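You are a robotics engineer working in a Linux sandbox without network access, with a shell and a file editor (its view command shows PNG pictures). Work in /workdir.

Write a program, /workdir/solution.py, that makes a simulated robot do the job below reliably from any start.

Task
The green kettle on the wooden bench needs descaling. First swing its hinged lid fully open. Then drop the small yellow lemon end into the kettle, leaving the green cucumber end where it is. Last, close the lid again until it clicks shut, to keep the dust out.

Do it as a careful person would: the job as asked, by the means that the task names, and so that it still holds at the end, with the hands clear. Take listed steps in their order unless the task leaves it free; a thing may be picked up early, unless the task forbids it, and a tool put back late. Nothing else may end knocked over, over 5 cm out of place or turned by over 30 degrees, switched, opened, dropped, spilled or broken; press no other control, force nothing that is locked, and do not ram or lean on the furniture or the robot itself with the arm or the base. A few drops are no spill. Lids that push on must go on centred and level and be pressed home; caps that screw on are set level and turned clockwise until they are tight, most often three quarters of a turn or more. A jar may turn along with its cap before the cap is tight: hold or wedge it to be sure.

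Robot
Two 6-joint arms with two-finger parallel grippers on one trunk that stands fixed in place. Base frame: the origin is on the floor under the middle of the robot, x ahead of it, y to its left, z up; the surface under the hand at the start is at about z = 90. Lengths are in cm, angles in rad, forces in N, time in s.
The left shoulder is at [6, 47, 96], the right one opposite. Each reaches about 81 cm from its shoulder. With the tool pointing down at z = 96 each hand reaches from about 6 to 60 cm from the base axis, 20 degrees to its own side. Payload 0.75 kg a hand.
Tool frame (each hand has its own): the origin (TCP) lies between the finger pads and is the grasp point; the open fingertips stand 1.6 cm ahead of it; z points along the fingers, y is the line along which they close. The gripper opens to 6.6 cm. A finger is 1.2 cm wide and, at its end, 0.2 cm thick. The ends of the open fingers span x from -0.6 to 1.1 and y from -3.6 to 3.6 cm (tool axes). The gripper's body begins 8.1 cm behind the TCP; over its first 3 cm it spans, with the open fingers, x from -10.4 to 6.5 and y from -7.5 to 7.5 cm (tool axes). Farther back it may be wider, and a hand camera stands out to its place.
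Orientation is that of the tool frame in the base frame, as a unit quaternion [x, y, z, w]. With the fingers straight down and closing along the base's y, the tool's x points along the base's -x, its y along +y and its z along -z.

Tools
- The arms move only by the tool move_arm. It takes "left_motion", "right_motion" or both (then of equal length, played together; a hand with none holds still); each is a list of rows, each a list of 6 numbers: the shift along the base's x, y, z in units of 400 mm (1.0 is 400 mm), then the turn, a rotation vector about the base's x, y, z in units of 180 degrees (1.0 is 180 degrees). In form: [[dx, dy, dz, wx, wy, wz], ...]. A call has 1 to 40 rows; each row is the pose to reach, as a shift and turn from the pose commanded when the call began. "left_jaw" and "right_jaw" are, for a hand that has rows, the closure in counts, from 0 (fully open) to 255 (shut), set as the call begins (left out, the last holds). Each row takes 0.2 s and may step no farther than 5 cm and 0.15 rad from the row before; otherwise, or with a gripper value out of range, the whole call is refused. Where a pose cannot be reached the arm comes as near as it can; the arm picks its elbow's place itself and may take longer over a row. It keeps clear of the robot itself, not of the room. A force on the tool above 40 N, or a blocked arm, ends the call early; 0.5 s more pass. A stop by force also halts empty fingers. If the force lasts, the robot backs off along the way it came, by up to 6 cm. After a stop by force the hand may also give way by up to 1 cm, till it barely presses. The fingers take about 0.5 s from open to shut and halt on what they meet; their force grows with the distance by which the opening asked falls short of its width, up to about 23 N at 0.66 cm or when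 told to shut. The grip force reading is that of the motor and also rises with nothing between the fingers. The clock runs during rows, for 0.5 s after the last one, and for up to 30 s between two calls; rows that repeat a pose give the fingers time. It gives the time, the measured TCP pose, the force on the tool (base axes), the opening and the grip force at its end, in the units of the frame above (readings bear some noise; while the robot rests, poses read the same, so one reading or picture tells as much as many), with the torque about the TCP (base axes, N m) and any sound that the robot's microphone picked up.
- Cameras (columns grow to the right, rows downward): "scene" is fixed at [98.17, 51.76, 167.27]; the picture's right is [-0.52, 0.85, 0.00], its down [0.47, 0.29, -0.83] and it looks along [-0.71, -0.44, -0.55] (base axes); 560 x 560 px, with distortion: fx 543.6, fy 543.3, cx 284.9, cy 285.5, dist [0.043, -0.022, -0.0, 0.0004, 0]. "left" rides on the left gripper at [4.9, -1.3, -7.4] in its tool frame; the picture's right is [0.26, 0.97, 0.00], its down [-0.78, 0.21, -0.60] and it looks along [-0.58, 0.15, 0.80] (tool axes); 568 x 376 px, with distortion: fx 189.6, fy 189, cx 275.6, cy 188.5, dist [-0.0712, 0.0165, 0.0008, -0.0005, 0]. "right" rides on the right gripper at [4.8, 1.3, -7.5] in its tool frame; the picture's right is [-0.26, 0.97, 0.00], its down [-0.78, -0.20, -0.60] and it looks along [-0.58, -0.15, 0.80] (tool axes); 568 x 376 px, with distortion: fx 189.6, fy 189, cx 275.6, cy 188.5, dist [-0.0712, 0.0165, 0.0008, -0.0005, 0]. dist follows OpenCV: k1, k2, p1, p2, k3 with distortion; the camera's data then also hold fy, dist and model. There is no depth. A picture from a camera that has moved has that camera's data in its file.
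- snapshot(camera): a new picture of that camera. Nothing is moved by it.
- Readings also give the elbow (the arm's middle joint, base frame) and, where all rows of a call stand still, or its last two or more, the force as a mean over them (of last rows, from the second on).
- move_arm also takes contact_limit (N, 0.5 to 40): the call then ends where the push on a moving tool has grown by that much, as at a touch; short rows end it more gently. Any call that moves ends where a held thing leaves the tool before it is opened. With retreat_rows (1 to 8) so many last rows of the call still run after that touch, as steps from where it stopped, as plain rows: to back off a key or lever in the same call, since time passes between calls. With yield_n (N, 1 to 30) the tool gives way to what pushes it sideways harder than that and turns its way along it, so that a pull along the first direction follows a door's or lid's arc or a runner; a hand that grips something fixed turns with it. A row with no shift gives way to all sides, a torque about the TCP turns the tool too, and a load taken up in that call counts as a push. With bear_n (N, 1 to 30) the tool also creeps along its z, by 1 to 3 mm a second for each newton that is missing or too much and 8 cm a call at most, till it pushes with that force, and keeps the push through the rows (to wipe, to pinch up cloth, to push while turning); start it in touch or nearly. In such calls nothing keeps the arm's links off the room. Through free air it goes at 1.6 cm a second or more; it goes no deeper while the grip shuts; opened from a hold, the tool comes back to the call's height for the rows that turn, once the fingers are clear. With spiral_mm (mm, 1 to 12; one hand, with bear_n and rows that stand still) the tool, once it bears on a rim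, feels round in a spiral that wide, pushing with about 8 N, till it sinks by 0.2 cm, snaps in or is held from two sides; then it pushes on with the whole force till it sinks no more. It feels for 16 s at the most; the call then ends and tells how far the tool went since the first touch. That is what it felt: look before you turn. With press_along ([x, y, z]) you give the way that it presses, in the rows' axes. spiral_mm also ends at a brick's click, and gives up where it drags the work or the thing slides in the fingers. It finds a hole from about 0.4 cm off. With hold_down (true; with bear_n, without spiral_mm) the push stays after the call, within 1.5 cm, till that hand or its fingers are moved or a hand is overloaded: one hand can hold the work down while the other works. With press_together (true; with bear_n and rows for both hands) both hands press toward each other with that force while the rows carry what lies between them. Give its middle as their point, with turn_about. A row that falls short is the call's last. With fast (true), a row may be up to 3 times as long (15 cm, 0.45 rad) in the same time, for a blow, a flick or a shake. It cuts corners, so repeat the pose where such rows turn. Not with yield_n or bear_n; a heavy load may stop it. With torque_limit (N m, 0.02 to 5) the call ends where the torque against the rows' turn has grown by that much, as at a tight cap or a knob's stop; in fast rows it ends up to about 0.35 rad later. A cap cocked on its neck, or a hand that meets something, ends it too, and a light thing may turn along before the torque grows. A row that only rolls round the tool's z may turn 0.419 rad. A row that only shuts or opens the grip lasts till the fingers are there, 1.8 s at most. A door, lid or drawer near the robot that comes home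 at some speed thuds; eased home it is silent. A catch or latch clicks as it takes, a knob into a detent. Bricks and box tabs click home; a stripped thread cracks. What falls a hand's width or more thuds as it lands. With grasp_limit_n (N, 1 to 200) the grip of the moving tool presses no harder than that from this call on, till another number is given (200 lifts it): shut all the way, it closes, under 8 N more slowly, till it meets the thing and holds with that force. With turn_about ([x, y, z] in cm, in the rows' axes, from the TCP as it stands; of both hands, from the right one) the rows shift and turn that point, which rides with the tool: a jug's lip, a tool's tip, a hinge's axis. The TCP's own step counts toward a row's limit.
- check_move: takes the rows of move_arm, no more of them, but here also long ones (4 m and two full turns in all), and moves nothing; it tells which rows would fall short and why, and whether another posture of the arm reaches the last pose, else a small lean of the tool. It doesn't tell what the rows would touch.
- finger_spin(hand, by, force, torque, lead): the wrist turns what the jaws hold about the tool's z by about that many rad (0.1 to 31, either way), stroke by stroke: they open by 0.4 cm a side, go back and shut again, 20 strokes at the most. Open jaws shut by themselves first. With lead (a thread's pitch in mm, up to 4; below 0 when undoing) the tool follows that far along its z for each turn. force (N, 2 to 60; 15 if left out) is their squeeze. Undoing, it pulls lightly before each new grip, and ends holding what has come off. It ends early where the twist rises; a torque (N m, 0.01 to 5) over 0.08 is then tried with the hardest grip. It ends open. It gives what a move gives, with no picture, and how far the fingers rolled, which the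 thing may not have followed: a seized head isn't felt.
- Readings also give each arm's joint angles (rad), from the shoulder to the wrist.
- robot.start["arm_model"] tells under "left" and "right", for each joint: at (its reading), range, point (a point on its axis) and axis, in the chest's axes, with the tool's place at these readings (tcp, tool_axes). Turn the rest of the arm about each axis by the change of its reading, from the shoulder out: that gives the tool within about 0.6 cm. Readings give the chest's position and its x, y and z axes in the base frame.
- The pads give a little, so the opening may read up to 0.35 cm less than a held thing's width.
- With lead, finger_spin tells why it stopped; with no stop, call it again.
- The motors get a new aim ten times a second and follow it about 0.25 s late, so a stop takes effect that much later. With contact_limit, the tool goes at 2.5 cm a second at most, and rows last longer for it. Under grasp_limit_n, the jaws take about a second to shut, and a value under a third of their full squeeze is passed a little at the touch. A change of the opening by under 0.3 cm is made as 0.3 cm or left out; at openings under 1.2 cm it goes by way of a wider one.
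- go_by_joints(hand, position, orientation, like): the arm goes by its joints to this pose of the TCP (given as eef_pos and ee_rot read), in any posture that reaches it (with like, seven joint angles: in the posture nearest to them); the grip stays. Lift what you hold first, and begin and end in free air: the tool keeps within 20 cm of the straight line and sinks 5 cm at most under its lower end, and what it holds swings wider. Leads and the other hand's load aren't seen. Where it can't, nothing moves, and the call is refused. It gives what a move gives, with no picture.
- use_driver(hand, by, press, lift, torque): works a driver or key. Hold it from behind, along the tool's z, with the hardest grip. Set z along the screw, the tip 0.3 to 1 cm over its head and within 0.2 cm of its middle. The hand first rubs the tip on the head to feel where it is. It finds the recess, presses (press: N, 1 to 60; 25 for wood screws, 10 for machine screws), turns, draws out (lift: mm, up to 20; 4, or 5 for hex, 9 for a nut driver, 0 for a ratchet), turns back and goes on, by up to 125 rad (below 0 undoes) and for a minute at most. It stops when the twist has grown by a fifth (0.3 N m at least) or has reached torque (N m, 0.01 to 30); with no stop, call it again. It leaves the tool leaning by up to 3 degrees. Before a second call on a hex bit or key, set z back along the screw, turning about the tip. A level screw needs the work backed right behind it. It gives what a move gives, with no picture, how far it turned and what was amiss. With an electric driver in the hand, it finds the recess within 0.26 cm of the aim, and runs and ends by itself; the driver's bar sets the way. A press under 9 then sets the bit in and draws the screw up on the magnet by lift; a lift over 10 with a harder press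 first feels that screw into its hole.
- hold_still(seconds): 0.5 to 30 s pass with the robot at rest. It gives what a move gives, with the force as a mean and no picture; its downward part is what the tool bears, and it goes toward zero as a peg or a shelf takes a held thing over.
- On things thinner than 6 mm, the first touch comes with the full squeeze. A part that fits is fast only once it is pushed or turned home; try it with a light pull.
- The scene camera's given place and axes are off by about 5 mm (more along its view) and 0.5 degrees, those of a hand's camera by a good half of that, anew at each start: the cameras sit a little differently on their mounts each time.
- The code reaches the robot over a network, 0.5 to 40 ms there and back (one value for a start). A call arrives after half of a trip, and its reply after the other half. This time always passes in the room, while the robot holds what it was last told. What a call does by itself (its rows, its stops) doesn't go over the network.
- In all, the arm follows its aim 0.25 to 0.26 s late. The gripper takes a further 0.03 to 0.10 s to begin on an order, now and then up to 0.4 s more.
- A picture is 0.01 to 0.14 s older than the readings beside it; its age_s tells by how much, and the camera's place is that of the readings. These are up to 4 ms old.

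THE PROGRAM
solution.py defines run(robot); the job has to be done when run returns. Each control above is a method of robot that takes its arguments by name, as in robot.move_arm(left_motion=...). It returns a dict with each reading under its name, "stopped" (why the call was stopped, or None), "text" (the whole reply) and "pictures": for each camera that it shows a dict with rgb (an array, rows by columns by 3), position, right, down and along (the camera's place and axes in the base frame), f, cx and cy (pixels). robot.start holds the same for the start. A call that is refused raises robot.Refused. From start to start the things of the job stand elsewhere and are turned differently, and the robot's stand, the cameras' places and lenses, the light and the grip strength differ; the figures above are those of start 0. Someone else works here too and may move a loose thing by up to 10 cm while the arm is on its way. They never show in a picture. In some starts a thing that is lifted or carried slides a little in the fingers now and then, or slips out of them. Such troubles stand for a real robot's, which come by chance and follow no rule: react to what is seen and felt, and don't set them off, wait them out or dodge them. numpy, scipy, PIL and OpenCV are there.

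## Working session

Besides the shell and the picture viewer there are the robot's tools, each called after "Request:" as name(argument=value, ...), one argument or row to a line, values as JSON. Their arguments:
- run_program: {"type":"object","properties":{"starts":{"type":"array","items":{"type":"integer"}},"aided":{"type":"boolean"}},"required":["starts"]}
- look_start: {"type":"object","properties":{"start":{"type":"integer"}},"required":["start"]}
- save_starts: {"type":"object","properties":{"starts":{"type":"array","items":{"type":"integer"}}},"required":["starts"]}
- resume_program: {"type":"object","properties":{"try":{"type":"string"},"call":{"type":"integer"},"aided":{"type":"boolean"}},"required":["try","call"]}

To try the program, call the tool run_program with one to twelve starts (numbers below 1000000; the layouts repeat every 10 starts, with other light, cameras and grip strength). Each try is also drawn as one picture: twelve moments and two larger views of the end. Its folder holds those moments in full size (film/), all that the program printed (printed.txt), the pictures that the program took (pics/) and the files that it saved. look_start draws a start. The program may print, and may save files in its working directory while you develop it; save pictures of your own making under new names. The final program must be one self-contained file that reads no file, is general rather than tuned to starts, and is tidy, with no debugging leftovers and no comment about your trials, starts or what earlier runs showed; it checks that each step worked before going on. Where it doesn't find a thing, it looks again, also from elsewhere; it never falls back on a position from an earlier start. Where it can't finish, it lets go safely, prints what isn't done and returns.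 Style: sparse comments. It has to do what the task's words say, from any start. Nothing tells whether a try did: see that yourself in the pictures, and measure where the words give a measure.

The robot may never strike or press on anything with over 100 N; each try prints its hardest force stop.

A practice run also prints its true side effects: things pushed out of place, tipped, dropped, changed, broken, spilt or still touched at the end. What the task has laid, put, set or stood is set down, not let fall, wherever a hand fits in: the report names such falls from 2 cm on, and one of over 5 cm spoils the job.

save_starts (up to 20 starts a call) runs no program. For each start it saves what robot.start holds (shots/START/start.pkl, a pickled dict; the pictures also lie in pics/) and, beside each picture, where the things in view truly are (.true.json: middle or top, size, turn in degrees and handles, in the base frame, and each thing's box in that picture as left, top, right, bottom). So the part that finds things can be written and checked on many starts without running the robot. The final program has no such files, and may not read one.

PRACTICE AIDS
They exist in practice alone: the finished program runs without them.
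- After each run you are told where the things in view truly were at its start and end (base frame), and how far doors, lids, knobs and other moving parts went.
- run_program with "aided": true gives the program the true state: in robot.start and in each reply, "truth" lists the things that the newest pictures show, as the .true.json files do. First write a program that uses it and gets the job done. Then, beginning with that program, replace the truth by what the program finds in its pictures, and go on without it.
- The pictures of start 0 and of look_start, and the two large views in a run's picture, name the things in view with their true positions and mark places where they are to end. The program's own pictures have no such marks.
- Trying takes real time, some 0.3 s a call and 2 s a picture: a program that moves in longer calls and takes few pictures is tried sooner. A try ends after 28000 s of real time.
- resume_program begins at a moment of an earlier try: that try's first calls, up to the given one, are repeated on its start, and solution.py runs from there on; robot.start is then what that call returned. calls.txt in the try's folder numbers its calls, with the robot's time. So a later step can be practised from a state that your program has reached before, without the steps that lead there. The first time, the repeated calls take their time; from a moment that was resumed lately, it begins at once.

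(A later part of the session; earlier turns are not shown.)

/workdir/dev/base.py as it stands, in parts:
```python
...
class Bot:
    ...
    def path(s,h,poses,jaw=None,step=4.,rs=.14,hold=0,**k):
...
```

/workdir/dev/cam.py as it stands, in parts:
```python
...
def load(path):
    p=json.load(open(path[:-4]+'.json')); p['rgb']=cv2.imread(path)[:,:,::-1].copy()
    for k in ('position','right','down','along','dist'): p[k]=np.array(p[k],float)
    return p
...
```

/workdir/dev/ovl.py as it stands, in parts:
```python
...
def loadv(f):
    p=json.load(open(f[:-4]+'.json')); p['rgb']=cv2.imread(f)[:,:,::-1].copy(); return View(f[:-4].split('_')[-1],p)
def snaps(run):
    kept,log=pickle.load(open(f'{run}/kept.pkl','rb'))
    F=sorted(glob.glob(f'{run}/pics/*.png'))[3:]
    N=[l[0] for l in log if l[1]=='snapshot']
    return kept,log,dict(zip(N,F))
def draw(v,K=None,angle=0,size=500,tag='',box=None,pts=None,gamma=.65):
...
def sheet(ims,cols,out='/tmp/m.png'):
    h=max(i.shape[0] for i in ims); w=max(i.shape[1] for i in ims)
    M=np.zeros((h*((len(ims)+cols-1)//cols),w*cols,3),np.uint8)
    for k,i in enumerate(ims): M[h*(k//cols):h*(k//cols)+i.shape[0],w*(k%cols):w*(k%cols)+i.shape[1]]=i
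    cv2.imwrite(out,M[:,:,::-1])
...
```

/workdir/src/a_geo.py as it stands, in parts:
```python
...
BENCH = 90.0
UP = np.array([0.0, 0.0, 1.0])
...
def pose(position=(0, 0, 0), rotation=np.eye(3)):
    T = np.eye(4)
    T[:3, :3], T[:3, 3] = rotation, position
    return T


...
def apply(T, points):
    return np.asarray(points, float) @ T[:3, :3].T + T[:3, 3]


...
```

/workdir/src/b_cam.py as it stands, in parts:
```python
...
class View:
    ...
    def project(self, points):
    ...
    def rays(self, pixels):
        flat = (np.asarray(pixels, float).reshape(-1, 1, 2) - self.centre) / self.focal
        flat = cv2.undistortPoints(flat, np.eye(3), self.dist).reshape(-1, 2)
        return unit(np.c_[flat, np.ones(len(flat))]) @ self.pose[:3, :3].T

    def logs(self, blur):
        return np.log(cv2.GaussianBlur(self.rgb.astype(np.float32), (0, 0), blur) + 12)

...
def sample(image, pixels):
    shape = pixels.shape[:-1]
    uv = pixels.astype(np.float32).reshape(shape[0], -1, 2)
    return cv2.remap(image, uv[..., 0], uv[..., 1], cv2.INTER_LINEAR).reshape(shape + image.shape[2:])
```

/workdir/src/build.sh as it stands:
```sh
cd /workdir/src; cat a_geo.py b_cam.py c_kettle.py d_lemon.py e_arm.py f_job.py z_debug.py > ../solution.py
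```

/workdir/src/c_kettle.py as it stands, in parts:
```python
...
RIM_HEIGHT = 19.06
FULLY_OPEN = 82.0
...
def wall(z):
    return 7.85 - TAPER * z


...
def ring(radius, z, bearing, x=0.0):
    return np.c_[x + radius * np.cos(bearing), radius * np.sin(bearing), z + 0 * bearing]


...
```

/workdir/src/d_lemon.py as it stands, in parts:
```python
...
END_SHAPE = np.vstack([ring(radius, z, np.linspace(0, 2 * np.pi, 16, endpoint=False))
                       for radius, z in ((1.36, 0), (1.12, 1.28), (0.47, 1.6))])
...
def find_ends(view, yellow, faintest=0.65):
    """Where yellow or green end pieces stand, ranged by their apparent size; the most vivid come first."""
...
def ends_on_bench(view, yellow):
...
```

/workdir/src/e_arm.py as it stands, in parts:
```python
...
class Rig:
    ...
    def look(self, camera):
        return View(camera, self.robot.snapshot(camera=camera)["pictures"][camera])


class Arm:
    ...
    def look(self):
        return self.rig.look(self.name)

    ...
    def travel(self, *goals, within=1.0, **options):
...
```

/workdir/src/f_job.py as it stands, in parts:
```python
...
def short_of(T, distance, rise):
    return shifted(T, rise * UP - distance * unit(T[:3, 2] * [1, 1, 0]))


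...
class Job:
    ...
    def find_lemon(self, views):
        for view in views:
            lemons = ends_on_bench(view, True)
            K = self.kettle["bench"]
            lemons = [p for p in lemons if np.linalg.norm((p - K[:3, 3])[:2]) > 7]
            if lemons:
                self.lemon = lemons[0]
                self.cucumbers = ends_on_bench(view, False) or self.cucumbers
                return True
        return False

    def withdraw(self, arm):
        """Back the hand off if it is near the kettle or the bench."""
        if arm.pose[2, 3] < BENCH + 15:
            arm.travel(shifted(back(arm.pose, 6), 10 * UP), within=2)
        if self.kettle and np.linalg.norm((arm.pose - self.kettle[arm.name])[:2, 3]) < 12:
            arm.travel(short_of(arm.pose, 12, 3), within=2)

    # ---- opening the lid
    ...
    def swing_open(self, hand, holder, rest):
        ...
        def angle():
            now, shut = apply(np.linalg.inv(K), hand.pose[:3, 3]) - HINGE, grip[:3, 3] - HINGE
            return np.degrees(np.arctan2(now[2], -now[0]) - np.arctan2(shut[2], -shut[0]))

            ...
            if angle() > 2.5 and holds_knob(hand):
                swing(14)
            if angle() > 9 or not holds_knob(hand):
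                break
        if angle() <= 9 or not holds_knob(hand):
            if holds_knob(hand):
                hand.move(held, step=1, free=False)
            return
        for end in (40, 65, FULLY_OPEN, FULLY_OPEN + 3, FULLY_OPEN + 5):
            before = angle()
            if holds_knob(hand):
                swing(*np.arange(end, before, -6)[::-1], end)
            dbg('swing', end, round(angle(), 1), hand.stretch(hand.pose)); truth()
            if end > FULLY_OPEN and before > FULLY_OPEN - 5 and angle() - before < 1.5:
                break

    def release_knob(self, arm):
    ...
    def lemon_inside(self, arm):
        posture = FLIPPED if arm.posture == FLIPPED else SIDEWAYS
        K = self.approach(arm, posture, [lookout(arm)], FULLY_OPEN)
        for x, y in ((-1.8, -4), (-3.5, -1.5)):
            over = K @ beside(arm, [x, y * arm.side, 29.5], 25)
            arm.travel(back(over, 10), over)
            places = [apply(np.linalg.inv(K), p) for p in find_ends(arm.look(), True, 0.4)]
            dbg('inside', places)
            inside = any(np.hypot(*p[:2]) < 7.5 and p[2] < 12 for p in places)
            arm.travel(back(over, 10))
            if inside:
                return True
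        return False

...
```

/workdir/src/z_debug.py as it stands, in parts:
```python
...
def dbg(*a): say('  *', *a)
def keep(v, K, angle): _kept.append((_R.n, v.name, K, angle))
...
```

```bash
cd /workdir; cat runs/014_start0/trace.txt
```

```text
  * search scene 0.706315106081062
#1 go_b r [ 47.88 -51.87 122.8 ] F [ 2. -0.  8.] op 6.59  
#2 go_b r [ 53.46 -35.09 132.19] F [2. 3. 1.] op 6.59  
#3 go_b r [ 39.88 -17.82 120.59] F [2. 2. 5.] op 6.59  
#4 snap right lid -0.0; lem [46.9, 11.2, 90.9] -73.0; ket [49.4, -1.0, 99.8] 0.0
  * see right 0 [ 46.24  -0.82 107.24] [-3.64 -2.01  1.05] off [ 0.82  0.36 -1.76] 0.68
#5 go_b l [ 37.01  29.46 115.55] F [0. 2. 6.] op 6.59  
#6 go_b l [ 39.91  15.63 120.29] F [2. 1. 6.] op 6.59  
#7 snap left lid -0.0; lem [46.9, 11.2, 90.9] -73.0; ket [49.4, -1.0, 99.8] 0.0
  * see left 0 [ 46.58  -1.55 109.46] [ 0.41 -1.93 -0.73] off [ 1.16 -0.37  0.46] 0.71
#8 move l [ 43.86   3.1  116.97] F [-11.  11.  -5.] op 6.59  
#9 snap left lid -0.0; lem [46.9, 11.2, 90.9] -73.0; ket [49.4, -1.0, 99.8] 0.0
  * see left 0 [ 46.53  -1.52 109.56] [ 1.12 -2.49 -0.64] off [-0.05  0.03  0.11] 0.57
#10 move l [ 40.04  -1.33 113.7 ] F [1. 0. 5.] op 0.0  
#11 move l [ 39.94  -1.53 110.36] F [ 3. -0.  6.] op 0.0  
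#12 move l [ 39.98  -1.51 110.26] F [ 5. -7. 31.] op 0.0  
  * holder [-6.51 -0.05 19.98]
#13 move r [ 46.72 -10.81 117.66] F [-20.  -7.  -6.] op 6.59  
#14 snap right lid -0.0; lem [46.9, 11.2, 90.9] -73.0; ket [49.4, -1.0, 99.8] 0.0
  * see right 0 [ 46.19  -0.4  107.32] [-3.49 -1.79  0.65] off [-0.06  0.42  0.07] 0.63
#15 move r [ 45.24  -2.35 114.19] F [-17. -11.  -4.] op 6.59  
#16 snap right lid -0.0; lem [46.9, 11.2, 90.9] -73.0; ket [49.4, -1.0, 99.8] 0.0
  * see right 0 [ 46.02  -0.23 107.87] [-3.56 -1.93  1.04] off [-0.16  0.17  0.55] 0.57
#17 move r [ 44.41   1.04 113.53] F [-15. -11.  -4.] op 3.81  
#18 move r [ 44.33   1.01 111.3 ] F [ 5.  5. 11.] op 3.75  
#19 move r [ 44.35   0.89 111.33] F [-0. -0.  8.] op 1.86  
  * knob 2 [ 0.11 -0.06 -0.05] 1.86
#20 move r [ 44.34   0.9  111.33] F [ 1.  0. -1.] op 1.86  
  * pull 10 -0.0 1.86
#21 move r [ 44.34   0.91 111.33] F [ 1. -2. -4.] op 1.84  
  * pull 12 -0.0 1.84
#22 move r [ 44.34   0.91 111.33] F [ 0. -2. -7.] op 1.84  
  * pull 14 -0.0 1.84
#23 move r [ 44.34   0.92 111.33] F [-1. -4. -8.] op 1.84  
  * pull 16 -0.0 1.84
#24 move r [ 44.33   0.92 111.33] F [  0.  -3. -10.] op 1.84  
  * pull 18 -0.0 1.84
#25 move r [ 44.49   0.91 111.98] F [ -2.  -3. -11.] op 1.86  
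  * pull 20 4.6 1.86
#26 move r [ 45.2    0.94 113.14] F [-19. -11.  -5.] op 1.84  
#27 move r [ 47.99   1.15 115.61] F [-22. -15.  -6.] op 1.81  
  * swing 40 41.3 56.84303704416382
#28 snap scene lid 37.8; lem [46.9, 11.2, 90.9] -73.0; ket [49.4, -1.1, 99.8] 0.0
#29 move r [ 51.22   1.26 116.67] F [-26. -16.  -8.] op 1.78  
  * swing 65 66.4 58.59395237266056
#30 snap scene lid 61.2; lem [46.9, 11.2, 90.9] -73.0; ket [49.4, -1.1, 99.8] 0.0
#31 move r [ 53.67   1.33 116.59] F [-27. -18.  -7.] op 1.78  
  * swing 82.0 84.4 59.59468203096205
#32 snap scene lid 77.4; lem [46.9, 11.2, 90.9] -73.0; ket [49.4, -1.0, 99.8] 0.0
#33 move r [ 53.97   1.32 116.53] F [-16. -10.  -6.] op 1.76  
  * swing 85.0 86.6 59.61393066571267
#34 snap scene lid 79.7; lem [46.9, 11.2, 90.9] -73.0; ket [49.4, -1.0, 99.8] 0.0
#35 move r [ 54.24   1.35 116.47] F [-26. -16.  -7.] op 1.76  
  * swing 87.0 88.6 59.650086365013564
#36 snap scene lid 81.3; lem [46.9, 11.2, 90.9] -73.0; ket [49.4, -1.0, 99.8] 0.0
#37 move r [ 54.2    1.33 117.03] F [-24. -14.  -5.] op 5.67  
#38 move r [ 56.03  -9.31 114.77] F [27. 11.  3.] op 6.56  
#39 move l [ 39.94  -1.5  113.1 ] F [-0. -1. -8.] op 0.0  
#40 move l [ 36.75  10.01 116.16] F [ 8. -9.  0.] op 0.0  
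#41 move r [ 39.98 -16.49 120.61] F [14.  5.  7.] op 6.56  
#42 snap right lid 81.9; lem [46.9, 11.2, 90.9] -73.0; ket [49.3, -1.1, 99.8] -1.0
  * see right 82.0 [ 46.77  -0.71 107.03] [-3.61 -1.79 -1.21] off [ 0.75 -0.48 -0.84] 0.73
  * lid angle 82.0
#43 move r [ 40.26 -16.42 119.72] F [14.  4.  8.] op 6.56  
#44 snap right lid 81.9; lem [46.9, 11.2, 90.9] -73.0; ket [49.3, -1.1, 99.8] -1.0
  * see right 82.0 [ 46.71  -0.6  107.05] [-3.74 -1.73 -1.25] off [-0.06  0.12  0.02] 0.73
  * lid angle 82.0
#45 go_b l [ 34.66   9.53 113.38] F [-8.  8. -7.] op 0.0  
#46 go_b l [ 35.9   10.38 114.83] F [-7. 10. -8.] op 0.0  
#47 snap left lid 81.9; lem [46.9, 11.2, 90.9] -73.0; ket [49.3, -1.1, 99.8] -1.0
  * see left 82.0 [ 45.75  -1.28 109.12] [ 1.1  -2.11 -3.49] off [-0.78  0.24 -0.44] 0.54
#48 move l [ 40.19  19.77 103.27] F [ 1. -1.  6.] op 6.59  
#49 snap left lid 81.9; lem [46.9, 11.2, 90.9] -73.0; ket [49.3, -1.1, 99.8] -1.0
  * lemon 15 [46.26 11.72 90.  ] [array([39.66, 35.67, 90.  ])]
#50 move l [42.44 16.43 97.69] F [-9.  8.  0.] op 6.59  
#51 snap left lid 81.9; lem [46.9, 11.2, 90.9] -73.0; ket [49.3, -1.1, 99.8] -1.0
  * lemon 8 [46.5  11.21 89.53] [array([39.66, 35.67, 90.  ])]
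#52 move l [44.45 13.71 93.62] F [-10.   7.   2.] op 6.59  
#53 snap left lid 81.9; lem [46.9, 11.2, 90.9] -73.0; ket [49.3, -1.1, 99.8] -1.0
  * lemon 3.5 [46.35 11.27 89.61] [array([39.66, 35.67, 90.  ])]
#54 move l [44.91 13.04 92.8 ] F [-7.  7.  2.] op 5.4  
#55 move l [45.95 11.95 91.94] F [-13.  11.   9.] op 5.37  
#56 move l [46.38 11.99 91.9 ] F [-8.  8.  5.] op 2.59  
  * grasp [-0.73  0.47 -0.32] 2.59
#57 move l [43.54 14.49 94.48] F [11. -9. -5.] op 2.57  
#58 move l [ 37.77   7.52 114.16] F [-6. 10. -9.] op 2.57  
#59 snap right lid 81.9; lem [38.5, 6.7, 113.2] -74.0; ket [49.3, -1.1, 99.8] -1.0
  * see right 82.0 [ 46.7   -0.64 107.06] [-3.57 -1.75 -1.16] off [-0.01 -0.04  0.01] 0.74
#60 move l [ 43.93  -0.59 113.76] F [-14.  18. -12.] op 2.57  
#61 move l [ 44.11  -0.74 111.33] F [ 14. -20.   9.] op 2.57  
#62 move l [ 44.03  -0.67 111.1 ] F [ 16. -20.   8.] op 2.57  
#63 move l [ 44.02  -0.59 111.24] F [-1. -0. -9.] op 2.57  
#64 snap scene lid 81.9; lem [44.8, -1.4, 110.2] -74.0; ket [49.3, -1.1, 99.8] -1.0
#65 move l [ 44.02  -0.58 111.55] F [-1.  1. -7.] op 4.46  
#66 move l [ 35.06  10.6  115.94] F [  8. -12.   8.] op 4.46  
#67 move r [ 40.26 -16.4  119.8 ] F [-12.  -4.  -7.] op 6.56  
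#68 snap right lid 81.9; lem [45.9, -0.3, 92.3] -75.0; ket [49.3, -1.1, 99.8] -1.0
  * see right 82.0 [ 46.72  -0.66 107.08] [-3.59 -1.77 -1.3 ] off [ 0.02 -0.02  0.03] 0.73
#69 move r [ 44.74   3.98 117.44] F [-16. -18. -10.] op 6.56  
#70 snap right lid 81.9; lem [45.9, -0.3, 92.3] -75.0; ket [49.3, -1.1, 99.8] -1.0
  * inside []
#71 move r [ 42.3   -4.27 121.66] F [15. 14.  9.] op 6.56  
#72 move r [ 42.75   1.5  117.42] F [-13. -15.  -9.] op 6.56  
#73 snap right lid 81.9; lem [45.9, -0.3, 92.3] -75.0; ket [49.3, -1.1, 99.8] -1.0
  * inside []
#74 move r [ 40.1   -7.03 122.05] F [13. 12.  7.] op 6.56  
#75 snap scene lid 81.9; lem [45.9, -0.3, 92.3] -75.0; ket [49.3, -1.1, 99.8] -1.0
#76 go_b l [ 36.83  12.41 115.71] F [ 0. -2.  5.] op 4.46  
#77 go_b l [ 40.71  15.39 120.48] F [ 1. -2.  5.] op 4.46  
#78 snap left lid 81.9; ket [49.3, -1.1, 99.8] -1.0
  * see left 82.0 [ 46.67  -1.85 108.92] [ 0.74 -1.4  -0.78] off [ 0.92 -0.57 -0.2 ] 0.73
  * lid angle 82.0
#79 move r [ 36.28 -18.53 125.22] F [11.  8.  9.] op 6.56  
#80 go_b r [ 40.32 -13.58 135.85] F [ 2. -1.  6.] op 6.56  
#81 go_b r [ 45.41 -14.78 129.93] F [-1. -2.  2.] op 6.56  
#82 go_b r [ 35.82 -11.71 113.59] F [ 1. -0.  4.] op 6.56  
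#83 snap right lid 81.9; ket [49.3, -1.1, 99.8] -1.0
  * see right 82.0 [ 46.86  -0.86 108.21] [-3.96 -0.65 -0.21] off [ 0.14 -0.2   1.13] 0.71
#84 move r [ 27.53 -20.13 105.52] F [ 7. 10.  5.] op 6.56  
#85 snap right lid 81.9; ket [49.3, -1.1, 99.8] -1.0
#86 snap scene lid 81.9; ket [49.3, -1.1, 99.8] -1.0
#87 snap left lid 81.9; ket [49.3, -1.1, 99.8] -1.0
#88 snap right lid 81.9; ket [49.3, -1.1, 99.8] -1.0
#89 go_b l [ 35.37  16.72 116.51] F [ 2. -1. -8.] op 4.46  
#90 go_b l [ 34.09  23.49 118.57] F [ 2. -0. -8.] op 4.46  
#91 snap left lid 81.9; ket [49.3, -1.1, 99.8] -1.0
#92 go_b r [ 33.52 -23.84 119.44] F [-10.  -7. -14.] op 6.56  
#93 snap right lid 81.9; ket [49.3, -1.1, 99.8] -1.0
#94 snap scene lid 81.9; ket [49.3, -1.1, 99.8] -1.0
#95 go_b l [ 35.02  16.3  117.4 ] F [ 1. -1.  6.] op 4.46  
#96 go_b l [ 40.85  14.58 120.26] F [ 1. -1.  6.] op 4.46  
#97 snap left lid 81.9; ket [49.3, -1.1, 99.8] -1.0
  * see left 82.0 [ 46.77  -1.84 108.95] [ 0.92 -1.39 -0.74] off [0.1  0.02 0.02] 0.72
  * lid angle 82.0
#98 move r [ 36.06 -11.77 115.61] F [3. 0. 7.] op 6.56  
#99 snap right lid 81.9; ket [49.3, -1.1, 99.8] -1.0
  * see right 82.0 [ 47.28  -1.03 108.32] [-3.86 -1.19  0.43] off [ 0.42 -0.17  0.11] 0.71
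#100 move r [ 27.31 -20.22 105.26] F [5. 6. 1.] op 6.56  
#101 snap right lid 81.9; ket [49.3, -1.1, 99.8] -1.0
#102 snap scene lid 81.9; ket [49.3, -1.1, 99.8] -1.0
#103 snap left lid 81.9; ket [49.3, -1.1, 99.8] -1.0
#104 snap right lid 81.9; ket [49.3, -1.1, 99.8] -1.0
#105 go_b l [ 35.43  16.18 116.6 ] F [ 0. -0. -7.] op 4.46  
#106 go_b l [ 34.11  23.42 118.57] F [ 2.  0. -7.] op 4.46  
#107 snap left lid 81.9; ket [49.3, -1.1, 99.8] -1.0
#108 go_b r [ 33.52 -23.78 119.39] F [-10.  -8. -14.] op 6.56  
#109 snap right lid 81.9; ket [49.3, -1.1, 99.8] -1.0
#110 go_b l [ 35.05  16.25 117.54] F [ 1. -1.  7.] op 4.46  
#111 go_b l [ 40.93  14.57 120.37] F [ 1. -1.  7.] op 4.46  
#112 snap left lid 81.9; ket [49.3, -1.1, 99.8] -1.0
  * see left 82.0 [ 46.79  -1.82 108.92] [ 0.82 -1.47 -0.72] off [ 0.02  0.01 -0.03] 0.72
  * lid angle 82.0
#113 move r [ 36.7  -12.32 115.13] F [1. 3. 8.] op 6.56  
#114 snap right lid 81.9; ket [49.3, -1.1, 99.8] -1.0
  * see right 82.0 [ 47.22  -0.97 108.28] [-4.03 -0.77  0.4 ] off [-0.06  0.06 -0.04] 0.7
#115 move r [ 54.22 -39.25 105.48] F [-16.  -2.  -8.] op 6.56  
#116 snap right lid 81.9; ket [49.3, -1.1, 99.8] -1.0
#117 snap scene lid 81.9; ket [49.3, -1.1, 99.8] -1.0
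#118 snap left lid 81.9; ket [49.3, -1.1, 99.8] -1.0
#119 snap right lid 81.9; ket [49.3, -1.1, 99.8] -1.0
#120 go_b l [ 35.51  16.19 116.51] F [ 1. -1. -7.] op 4.46  
#121 go_b l [ 34.07  23.48 118.52] F [ 3. -0. -9.] op 4.46  
#122 snap left lid 81.9; ket [49.3, -1.1, 99.8] -1.0
#123 go_b r [ 34.22 -23.62 118.57] F [  0.  -2. -10.] op 6.56  
#124 snap right lid 81.9; ket [49.3, -1.1, 99.8] -1.0
#125 snap scene lid 81.9; ket [49.3, -1.1, 99.8] -1.0
#126 go_b l [ 41.2   37.31 118.75] F [ 3. -2. -2.] op 4.46  
#127 snap left lid 81.9; ket [49.3, -1.1, 99.8] -1.0
#128 go_b r [ 41.14 -37.38 118.79] F [ -3.  -0. -10.] op 6.56  
#129 snap right lid 81.9; ket [49.3, -1.1, 99.8] -1.0
#130 snap scene lid 81.9; ket [49.3, -1.1, 99.8] -1.0
#131 go_b l [ 24.46  15.43 118.86] F [ 4. -7.  3.] op 4.46  
#132 snap left lid 81.9; ket [49.3, -1.1, 99.8] -1.0
#133 go_b r [ 24.48 -15.49 118.81] F [5. 8. 5.] op 6.56  
#134 snap right lid 81.9; ket [49.3, -1.1, 99.8] -1.0
#135 snap scene lid 81.9; ket [49.3, -1.1, 99.8] -1.0
```

View /workdir/runs/014_start0/film.png

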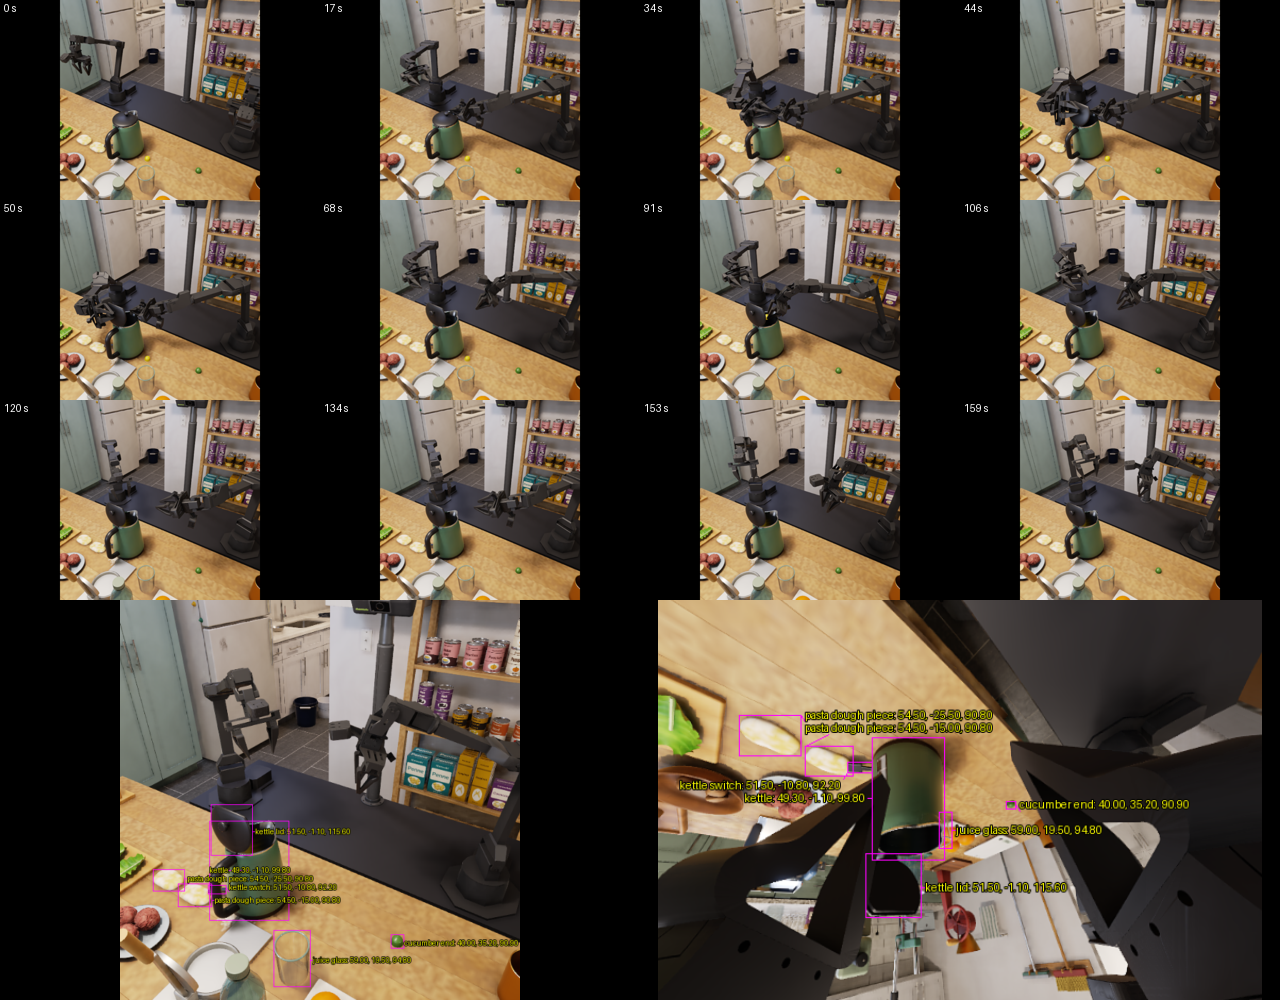

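```bash
cd /workdir; python3 - <<'E'
import sys; sys.path.insert(0,'/workdir/dev')
from ovl import *
kept,log,F=snaps('runs/014_start0')
ims=[]
for n in (70,73):
    v=loadv(F[n]); ims.append(v.rgb); ims.append((255*(v.rgb/255.)**.4).astype(np.uint8))
sheet(ims,2)
E
```

```text
(no output)
```

View /tmp/m.png

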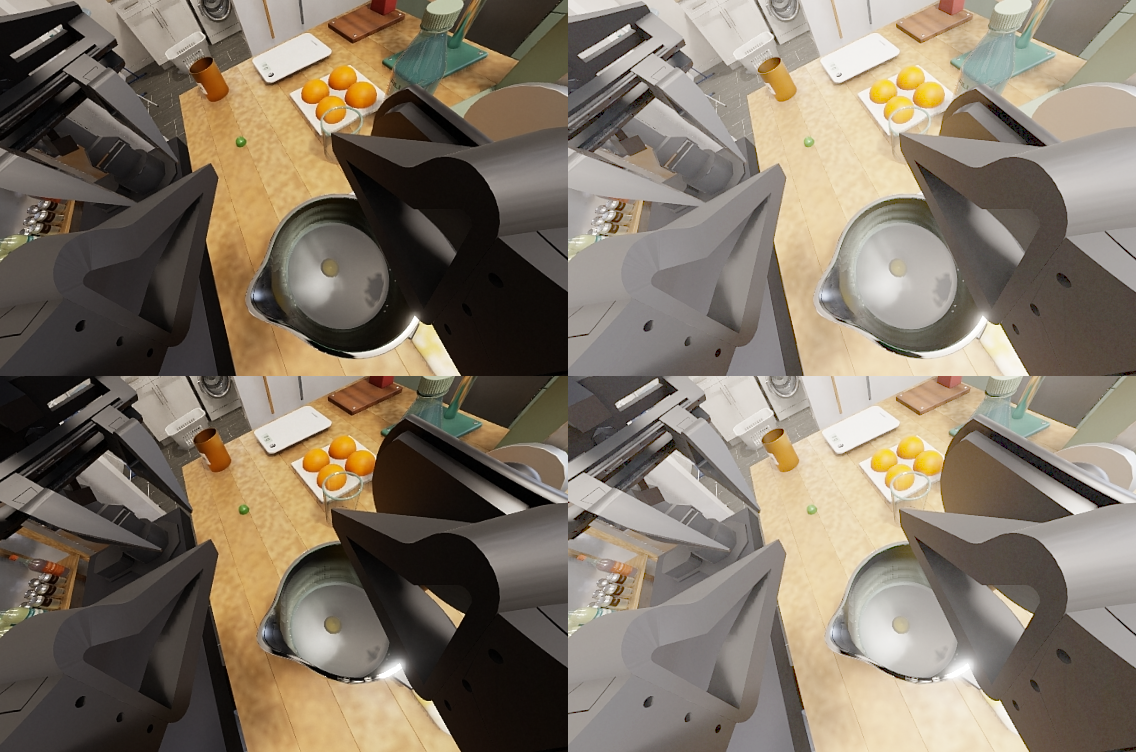

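```bash
cd /workdir; python3 - <<'E'
import sys; sys.path.insert(0,'/workdir/dev')
from ovl import *
kept,log,F=snaps('runs/014_start0')
K=[k for k in kept if k[0]==68][0][2]
ims=[]
for n in (70,73):
    v=loadv(F[n])
    g=np.arange(-9,9.01,.1); X,Y=np.meshgrid(g,g)
    P=apply(K,np.stack([X,Y,0*X+2.5],-1)); uv=v.project(P)
    im=sample(v.rgb,uv); L=sample(v.logs(.8),uv); y=(L[...,0]+L[...,1])/2-L[...,2]
    d=cv2.GaussianBlur(y,(0,0),5)-cv2.GaussianBlur(y,(0,0),18)
    i=np.unravel_index((d*(np.hypot(X,Y)<6)).argmax(),d.shape); print(X[i],Y[i],d[i],y[i],im[i],np.percentile(y[np.hypot(X,Y)<6],[5,50,90,99]), apply(np.linalg.inv(K),v.eye))
    ims+= [cv2.resize(im,(450,450)),cv2.resize(np.dstack([np.clip(y*400+60,0,255).astype(np.uint8)]*3),(450,450))]
sheet(ims,4)
E
```

```text
-3.197442310920451e-14 1.1999999999999638 0.2562927 0.4486704 [148 131  84] [0.03 0.08 0.1  0.42] [-1.71 -0.92 37.19]
-3.197442310920451e-14 1.0999999999999641 0.28494856 0.4963522 [152 134  82] [0.03 0.08 0.09 0.46] [-3.68 -3.49 37.09]
```

View /tmp/m.png

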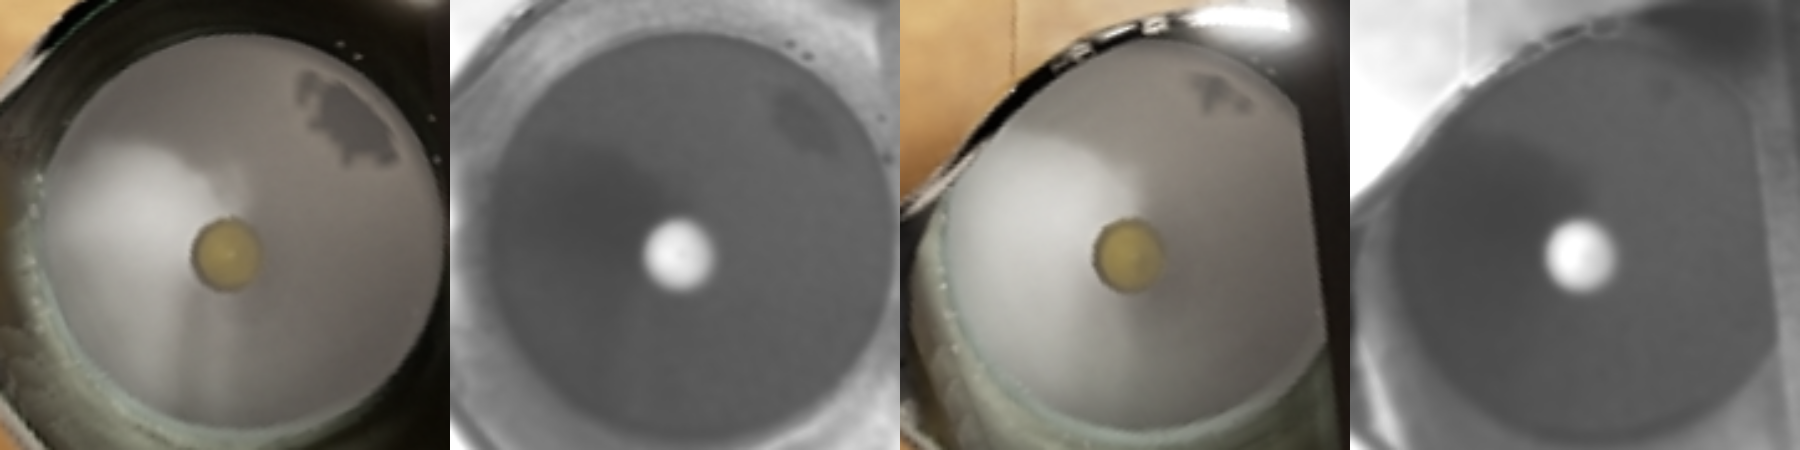

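```bash
cd /workdir; python3 - <<'E'
import sys; sys.path.insert(0,'/workdir/dev')
from ovl import *
exec(open('/workdir/src/d_lemon.py').read())
kept,log,F=snaps('runs/014_start0')
ims=[]
for n in F:
    if n<74: continue
    v=loadv(F[n]); P=ends_on_bench(v,True)
    if P:
        print(n,v.name,P,find_ends(v,True))
        uv=v.project(P[0]+END_SHAPE); ims.append(draw(v,box=(*uv.mean(0),50),pts=uv,gamma=1,size=300,tag=str(n)))
sheet(ims,5)
E
```

```text
75 scene [array([ 31.87, -14.57,  90.  ])] [array([ 40.67,  -5.77, 100.25])]
94 scene [array([ 31.73, -14.53,  90.  ])] [array([ 40.61,  -5.67, 100.33])]
109 right [array([ 61.03, -37.97,  90.  ])] [array([ 71.86, -41.39,  78.82])]
```

View /tmp/m.png

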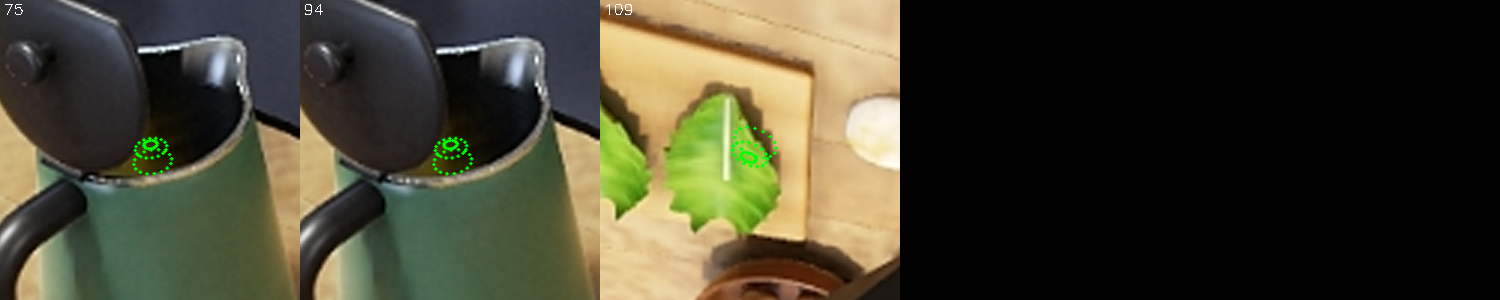

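```bash
cd /workdir; cat > src/d_lemon.py <<'E'
# ---------------------------------------------------------------- the lemon and cucumber ends

FAN = ring(1, 0, np.linspace(0, 2 * np.pi, 32, endpoint=False))
END_SHAPE = np.vstack([radius * FAN + z * UP for radius, z in ((1.36, 0), (1.12, 1.28), (0.47, 1.6))])


def patch(pixels):
    m = cv2.moments(cv2.convexHull(np.float32(pixels)))
    area = max(m["m00"], 1e-6)
    return np.array([m["m10"], m["m01"]]) / area, area


def rim_of(view, middle, radius):
    """Points round a coloured patch where its tint falls off fastest."""
    tint = cv2.GaussianBlur(view.rgb @ np.float32([-1, 2, -1]), (0, 0), 0.6)
    steps = np.arange(0.5 * radius, 1.5 * radius + 1, 0.2)
    profile = sample(tint, middle + steps[None, :, None] * FAN[:, None, :2])
    fall = (profile[:, :-4] - profile[:, 4:]) * np.exp(-5 * (steps[2:-2] / radius - 1) ** 2)
    reach = steps[2:-2][fall.argmax(1)]
    reach = np.median([np.roll(reach, shift) for shift in (-1, 0, 1)], axis=0)
    return middle + reach[:, None] * FAN[:, :2]


def range_end(view, middle, area):
    """Where an end piece stands that has this middle and area in the picture."""
    sight = view.rays(middle)[0]
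    place = view.eye + sight * view.focal[0] * 2.5 / np.sqrt(area) - 0.8 * UP
    for _ in range(4):
        drawn_middle, drawn_area = patch(view.project(place + END_SHAPE))
        distance = np.linalg.norm(place + 0.8 * UP - view.eye)
        place += distance * (sight * np.sqrt(drawn_area / area) - view.rays(drawn_middle)[0])
    return place


def find_ends(view, K, yellow):
    """Yellow or green end pieces on the bench, the most vivid first; reflections in the kettle don't count."""
    r, g, b = np.moveaxis(view.logs(0.6), 2, 0)
    tint = 2 * g - b - r
    mask = (r - g > -0.12) & (tint > 0.65) if yellow else (r - g < -0.14) & (g - b > 0.4)
    _, labels, stats, _ = cv2.connectedComponentsWithStats(mask.astype(np.uint8), connectivity=4)
    found = []
    for label in np.flatnonzero(stats[1:, cv2.CC_STAT_AREA] >= 25) + 1:
        v, u = np.nonzero(labels == label)
        middle, area = patch(np.c_[u, v])
        radius, vividness = np.sqrt(len(u) / np.pi), np.median(tint[v, u])
        if len(u) < 0.8 * area or max(np.ptp(u), np.ptp(v)) > 2.2 * min(np.ptp(u), np.ptp(v)):
            continue
        around = np.percentile(sample(tint, (middle + 1.8 * radius * FAN[:, :2])[None]), 70)
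        if vividness < max(0.88, 2 * around) or np.percentile((r - g)[v, u], 25) > 0.24:
            continue
        place = range_end(view, *patch(rim_of(view, middle, radius)))
        stretch = (BENCH - view.eye[2]) / min(place[2] - view.eye[2], -1e-6)
        if not 0.7 < stretch < 1.25:
            continue
        if not yellow or np.linalg.norm(place - view.eye) > 25:
            place = view.eye + (place - view.eye) * stretch
        x, y, z = apply(np.linalg.inv(K), np.linspace(place, view.eye, 100)).T
        hidden = (np.hypot(x, y) < wall(z) - 1.2) & (z < RIM_HEIGHT)
        if 15 < place[0] < 66 and abs(place[1]) < 60 and not hidden.any():
            found.append((vividness, place))
    return [place for _, place in sorted(found, key=lambda end: -end[0])]


def yellow_on_floor(view, K):
    """How much the yellowest lemon-sized spot on the kettle's floor stands out from what lies round it."""
    grid = np.arange(-6, 6.1, 0.3)
    spots = np.array([(x, y, 2.5) for x in grid for y in grid if np.hypot(x, y) < 6])
    eye = apply(np.linalg.inv(K), view.eye)
    at_rim = spots + (eye - spots) * (RIM_HEIGHT - 2.5) / (eye[2] - 2.5)
    spots = spots[np.hypot(*at_rim[:, :2].T) < 5.2]
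    if not len(spots):
        return 0.0
    middle, around = (sample(view.rgb.astype(np.float32), view.project(apply(K, spots[:, None] + radius * FAN)))
                      for radius in (0.7, 2.1))
    yellow = [0.5, 0.5, -1]
    lead = np.percentile(middle @ yellow, 20, axis=1) - np.percentile(around @ yellow, 75, axis=1)
    return lead.max() / (np.median(middle) + 12)


E
python3 - <<'E'
s=open('/workdir/src/f_job.py').read()
s=s.replace("""            lemons = ends_on_bench(view, True)
            K = self.kettle["bench"]
            lemons = [p for p in lemons if np.linalg.norm((p - K[:3, 3])[:2]) > 7]
            if lemons:
                self.lemon = lemons[0]
                self.cucumbers = ends_on_bench(view, False) or self.cucumbers
""","""            K = self.kettle.get(view.name, self.kettle["bench"])
            lemons = find_ends(view, K, yellow=True)
            if lemons:
                self.lemon = lemons[0]
                self.cucumbers = find_ends(view, K, yellow=False) or self.cucumbers
""")
s=s.replace("""            places = [apply(np.linalg.inv(K), p) for p in find_ends(arm.look(), True, 0.4)]
            dbg('inside', places)
            inside = any(np.hypot(*p[:2]) < 7.5 and p[2] < 12 for p in places)
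""","""            view = arm.look()
            dbg('inside', yellow_on_floor(view, K)); keep(view, K, FULLY_OPEN)
            inside = yellow_on_floor(view, K) > 0.12
""")
s=s.replace("""        if self.kettle and np.linalg.norm((arm.pose - self.kettle[arm.name])[:2, 3]) < 12:
            arm.travel(short_of(arm.pose, 12, 3), within=2)
""","""        distance = np.linalg.norm((arm.pose - self.kettle[arm.name])[:2, 3]) if self.kettle else np.inf
        if distance < 15:
            arm.travel(short_of(arm.pose, 20 - distance, 3), within=2)
""")
s=s.replace("""        for end in (40, 65, FULLY_OPEN, FULLY_OPEN + 3, FULLY_OPEN + 5):""","""        for end in (40, 65, FULLY_OPEN, FULLY_OPEN + 3, FULLY_OPEN + 6, FULLY_OPEN + 9, FULLY_OPEN + 12):""")
s=s.replace("""            if end > FULLY_OPEN and before > FULLY_OPEN - 5 and angle() - before < 1.5:
                break
""","""            if end > FULLY_OPEN and before > FULLY_OPEN - 5 and angle() - before < 0.8:
                break
""")
open('/workdir/src/f_job.py','w').write(s)
E
cat > dev/t_lemon.py <<'E'
import sys; sys.path.insert(0,'/workdir/dev')
from ovl import *
exec(open('/workdir/src/d_lemon.py').read())
for s in sorted(int(s) for s in os.listdir('/workdir/shots')):
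    f=f'/workdir/shots/{s}/pics/000_scene.png'; v=loadv(f); T=json.load(open(f[:-4]+'.true.json'))['things']
    T={t['name']:np.array(t['centre']) for t in T}; K=pose([46.3,T['kettle'][1],90])
    print(s,*[(p-T.get('lemon end',0))[:2] for p in find_ends(v,K,True)],'|',*[(p-T.get('cucumber end',0))[:2] for p in find_ends(v,K,False)])
kept,log,F=snaps('/workdir/runs/014_start0'); K=[k for k in kept if k[0]==68][0][2]
for n in F:
    v=loadv(F[n]); P=find_ends(v,K,True)
    if P: print(n,v.name,P)
print([yellow_on_floor(loadv(F[n]),K) for n in (70,73)])
E
python3 dev/t_lemon.py; sh src/build.sh
```

```text
0 [-0.4   0.23] | [-0.35  0.47]
1 [-0.75  1.18] | [  7.23 -69.04] [  8.2  -66.77] [-0.74  1.35]
2 [-0.43 -0.48] | [-0.46 -0.36]
3 [ 1.67 -0.44] | [ 1.89 -0.42]
4 [0.67 0.35] | [0.76 0.5 ]
5 [-0.43  0.77] | [-0.47  1.06]
6 [ 2.65 -0.6 ] |
7 [-0.14  1.16] | [-0.03  1.34]
8 [ 0.64 -1.27] | [ 32.86 -66.88] [ 0.96 -1.35]
9 [0.29 0.61] | [0.16 0.49]
10 [0.17 1.22] |
11 [-0.68  0.86] | [-0.67  0.95]
12 [ 0.05 -0.08] | [0.05 0.06]
13 [ 0.89 -0.72] |
14 [-0.17 -0.57] | [-0.07 -0.47]
15 [ 0.66 -0.75] |
16 [-0.05 -0.62] | [ 0.27 -0.84]
17 [ 0.05 -0.5 ] | [ 0.11 -0.48]
18 [0.82 0.19] |
19 [-0.62  1.23] | [-0.6   1.36]
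7 left [array([48.09, 10.76, 90.  ])]
9 left [array([48.23, 10.91, 90.  ])]
28 scene [array([46.5 , 11.43, 90.  ])]
30 scene [array([46.51, 11.45, 90.  ])]
32 scene [array([46.51, 11.43, 90.  ])]
34 scene [array([46.52, 11.43, 90.  ])]
36 scene [array([46.51, 11.43, 90.  ])]
47 left [array([48.05, 11.05, 90.  ])]
49 left [array([46.26, 11.71, 90.  ])]
51 left [array([46.56, 11.15, 89.49])]
53 left [array([46.39, 11.23, 89.59])]
[np.float64(0.26718700987175936), np.float64(0.2588338879876917)]
```

Request:
run_program(
  starts=[0,2],
  aided=true,
)

```text
start 0: the program ran to its end; ended at 164 s after 126 calls; force stops 0; side effects: none; picture: runs/015_start0/film.png
truly, at the start (base frame, cm): kettle lid middle [46.6, -1.0, 109.9], turned to -0.0 degrees (shut 0.0, open 82.0); lemon end middle [46.9, 11.2, 90.9], turned -73.0 degrees; kettle middle [49.4, -1.0, 99.8], turned 0.0 degrees; coffee bean tin middle [39.0, 61.0, 95.0], turned -90.0 degrees; cucumber end middle [40.0, 35.2, 90.9], turned 90.0 degrees; kitchen scale tare button middle [56.4, 53.5, 91.9], slid to -0.0 (shut 0.0, open 0.2); pasta drying rack middle [37.0, -79.0, 105.0], turned 0.0 degrees; washed lettuce leaf middle [59.0, -44.8, 92.7], turned 1.0 degrees; washed lettuce leaf middle [59.0, -52.6, 92.7], turned 7.0 degrees; beech board middle [59.0, -45.0, 90.7], turned -90.0 degrees; washed lettuce leaf middle [59.0, -37.0, 92.7], turned -5.0 degrees; pasta dough piece middle [54.5, -25.5, 90.8], turned -95.0 degrees; orange half middle [63.0, 38.0, 93.0], turned 90.0 degrees; orange half middle [63.0, 30.0, 93.0], turned 90.0 degrees; kitchen scale middle [65.0, 59.0, 90.9], turned -90.0 degrees
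truly, at the end (base frame, cm): kettle lid middle [46.7, -1.1, 109.9], turned to -0.0 degrees (shut 0.0, open 82.0); lemon end middle [44.5, -1.2, 92.3], turned -77.0 degrees; kettle middle [49.5, -1.2, 99.8], turned -1.0 degrees; kettle switch middle [51.8, -10.9, 92.2], turned to 0.0 degrees (shut 0.0, open 14.0); pasta dough piece middle [54.5, -15.0, 90.8], turned -86.0 degrees; pasta dough piece middle [54.5, -25.5, 90.8], turned -95.0 degrees; juice glass middle [59.0, 19.5, 94.8], turned -90.0 degrees; cucumber end middle [40.0, 35.2, 90.9], turned 90.0 degrees; washed lettuce leaf middle [59.0, -37.0, 92.7], turned -5.0 degrees; ground beef ball middle [67.2, -17.0, 92.8], turned -97.0 degrees; lid middle [73.0, 19.5, 110.3], turned -90.0 degrees; ground beef ball middle [69.6, -21.6, 92.9], turned -103.0 degrees; orange half middle [63.0, 30.0, 93.0], turned 90.0 degrees; small plate middle [70.0, -18.0, 90.9], turned -90.0 degrees; washed lettuce leaf middle [59.0, -44.8, 92.7], turned 1.0 degrees; ground beef ball middle [72.6, -17.3, 92.5], turned -78.0 degrees
truly, parts that move: kettle lid turns from 0 (shut) to 82 (open) degrees: -0 at the start, -0 to 82 on the way, -0 at the end; kitchen scale tare button slides from 0 (shut) to 2 (open) mm: -0 at the start, -0 to -0 on the way, -0 at the end; kettle switch turns from 0 (shut) to 14 (open) degrees: -0 at the start, -0 to -0 on the way, 0 at the end; patty press handle turns from 0 (shut) to 104 (open) degrees: -0 at the start, -0 to -0 on the way, -0 at the end

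start 2: the program ran to its end; ended at 113 s after 91 calls; force stops 0; side effects: none; picture: runs/015_start2/film.png
truly, at the start (base frame, cm): kettle lid middle [46.6, 4.0, 109.9], turned to -0.0 degrees (shut 0.0, open 82.0); lemon end middle [34.4, 18.2, 90.9], turned -87.0 degrees; kettle middle [49.4, 4.0, 99.8], turned 0.0 degrees; coffee bean tin middle [39.0, 66.0, 95.0], turned -90.0 degrees; cucumber end middle [40.0, 30.0, 90.9], turned 90.0 degrees; pasta drying rack middle [37.0, -74.0, 105.0], turned 0.0 degrees; washed lettuce leaf middle [59.0, -47.6, 92.7], turned 7.0 degrees; kitchen scale tare button middle [56.4, 58.5, 91.9], slid to -0.0 (shut 0.0, open 0.2); washed lettuce leaf middle [59.0, -39.8, 92.7], turned 1.0 degrees; beech board middle [59.0, -40.0, 90.7], turned -90.0 degrees; washed lettuce leaf middle [59.0, -32.0, 92.7], turned -5.0 degrees; orange half middle [63.0, 43.0, 93.0], turned 90.0 degrees; orange half middle [63.0, 35.0, 93.0], turned 90.0 degrees; juice glass middle [59.0, 24.5, 94.8], turned -90.0 degrees; pasta dough piece middle [54.5, -20.5, 90.8], turned -95.0 degrees
truly, at the end (base frame, cm): kettle lid middle [51.3, 4.4, 115.6], turned to 81.9 degrees (shut 0.0, open 82.0); kettle middle [49.2, 4.3, 99.8], turned 2.0 degrees; cucumber end middle [40.0, 30.0, 90.9], turned 90.0 degrees; kettle switch middle [52.0, -5.3, 92.2], turned to 0.0 degrees (shut 0.0, open 14.0); pasta dough piece middle [54.5, -10.0, 90.8], turned -86.0 degrees; pasta dough piece middle [54.5, -20.5, 90.8], turned -95.0 degrees; juice glass middle [59.0, 24.5, 94.8], turned -90.0 degrees
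truly, parts that move: kettle lid turns from 0 (shut) to 82 (open) degrees: -0 at the start, -0 to 82 on the way, 81.9 at the end; kitchen scale tare button slides from 0 (shut) to 2 (open) mm: -0 at the start, -0 to -0 on the way, -0 at the end; citrus press ram slides from 0 (shut) to 94 (open) mm: 0 at the start, 0 to 0 on the way, 0 at the end; kettle switch turns from 0 (shut) to 14 (open) degrees: -0 at the start, -0 to -0 on the way, 0 at the end; patty press handle turns from 0 (shut) to 104 (open) degrees: -0 at the start, -0 to -0 on the way, -0 at the end
Not done: the lemon end was not found
```

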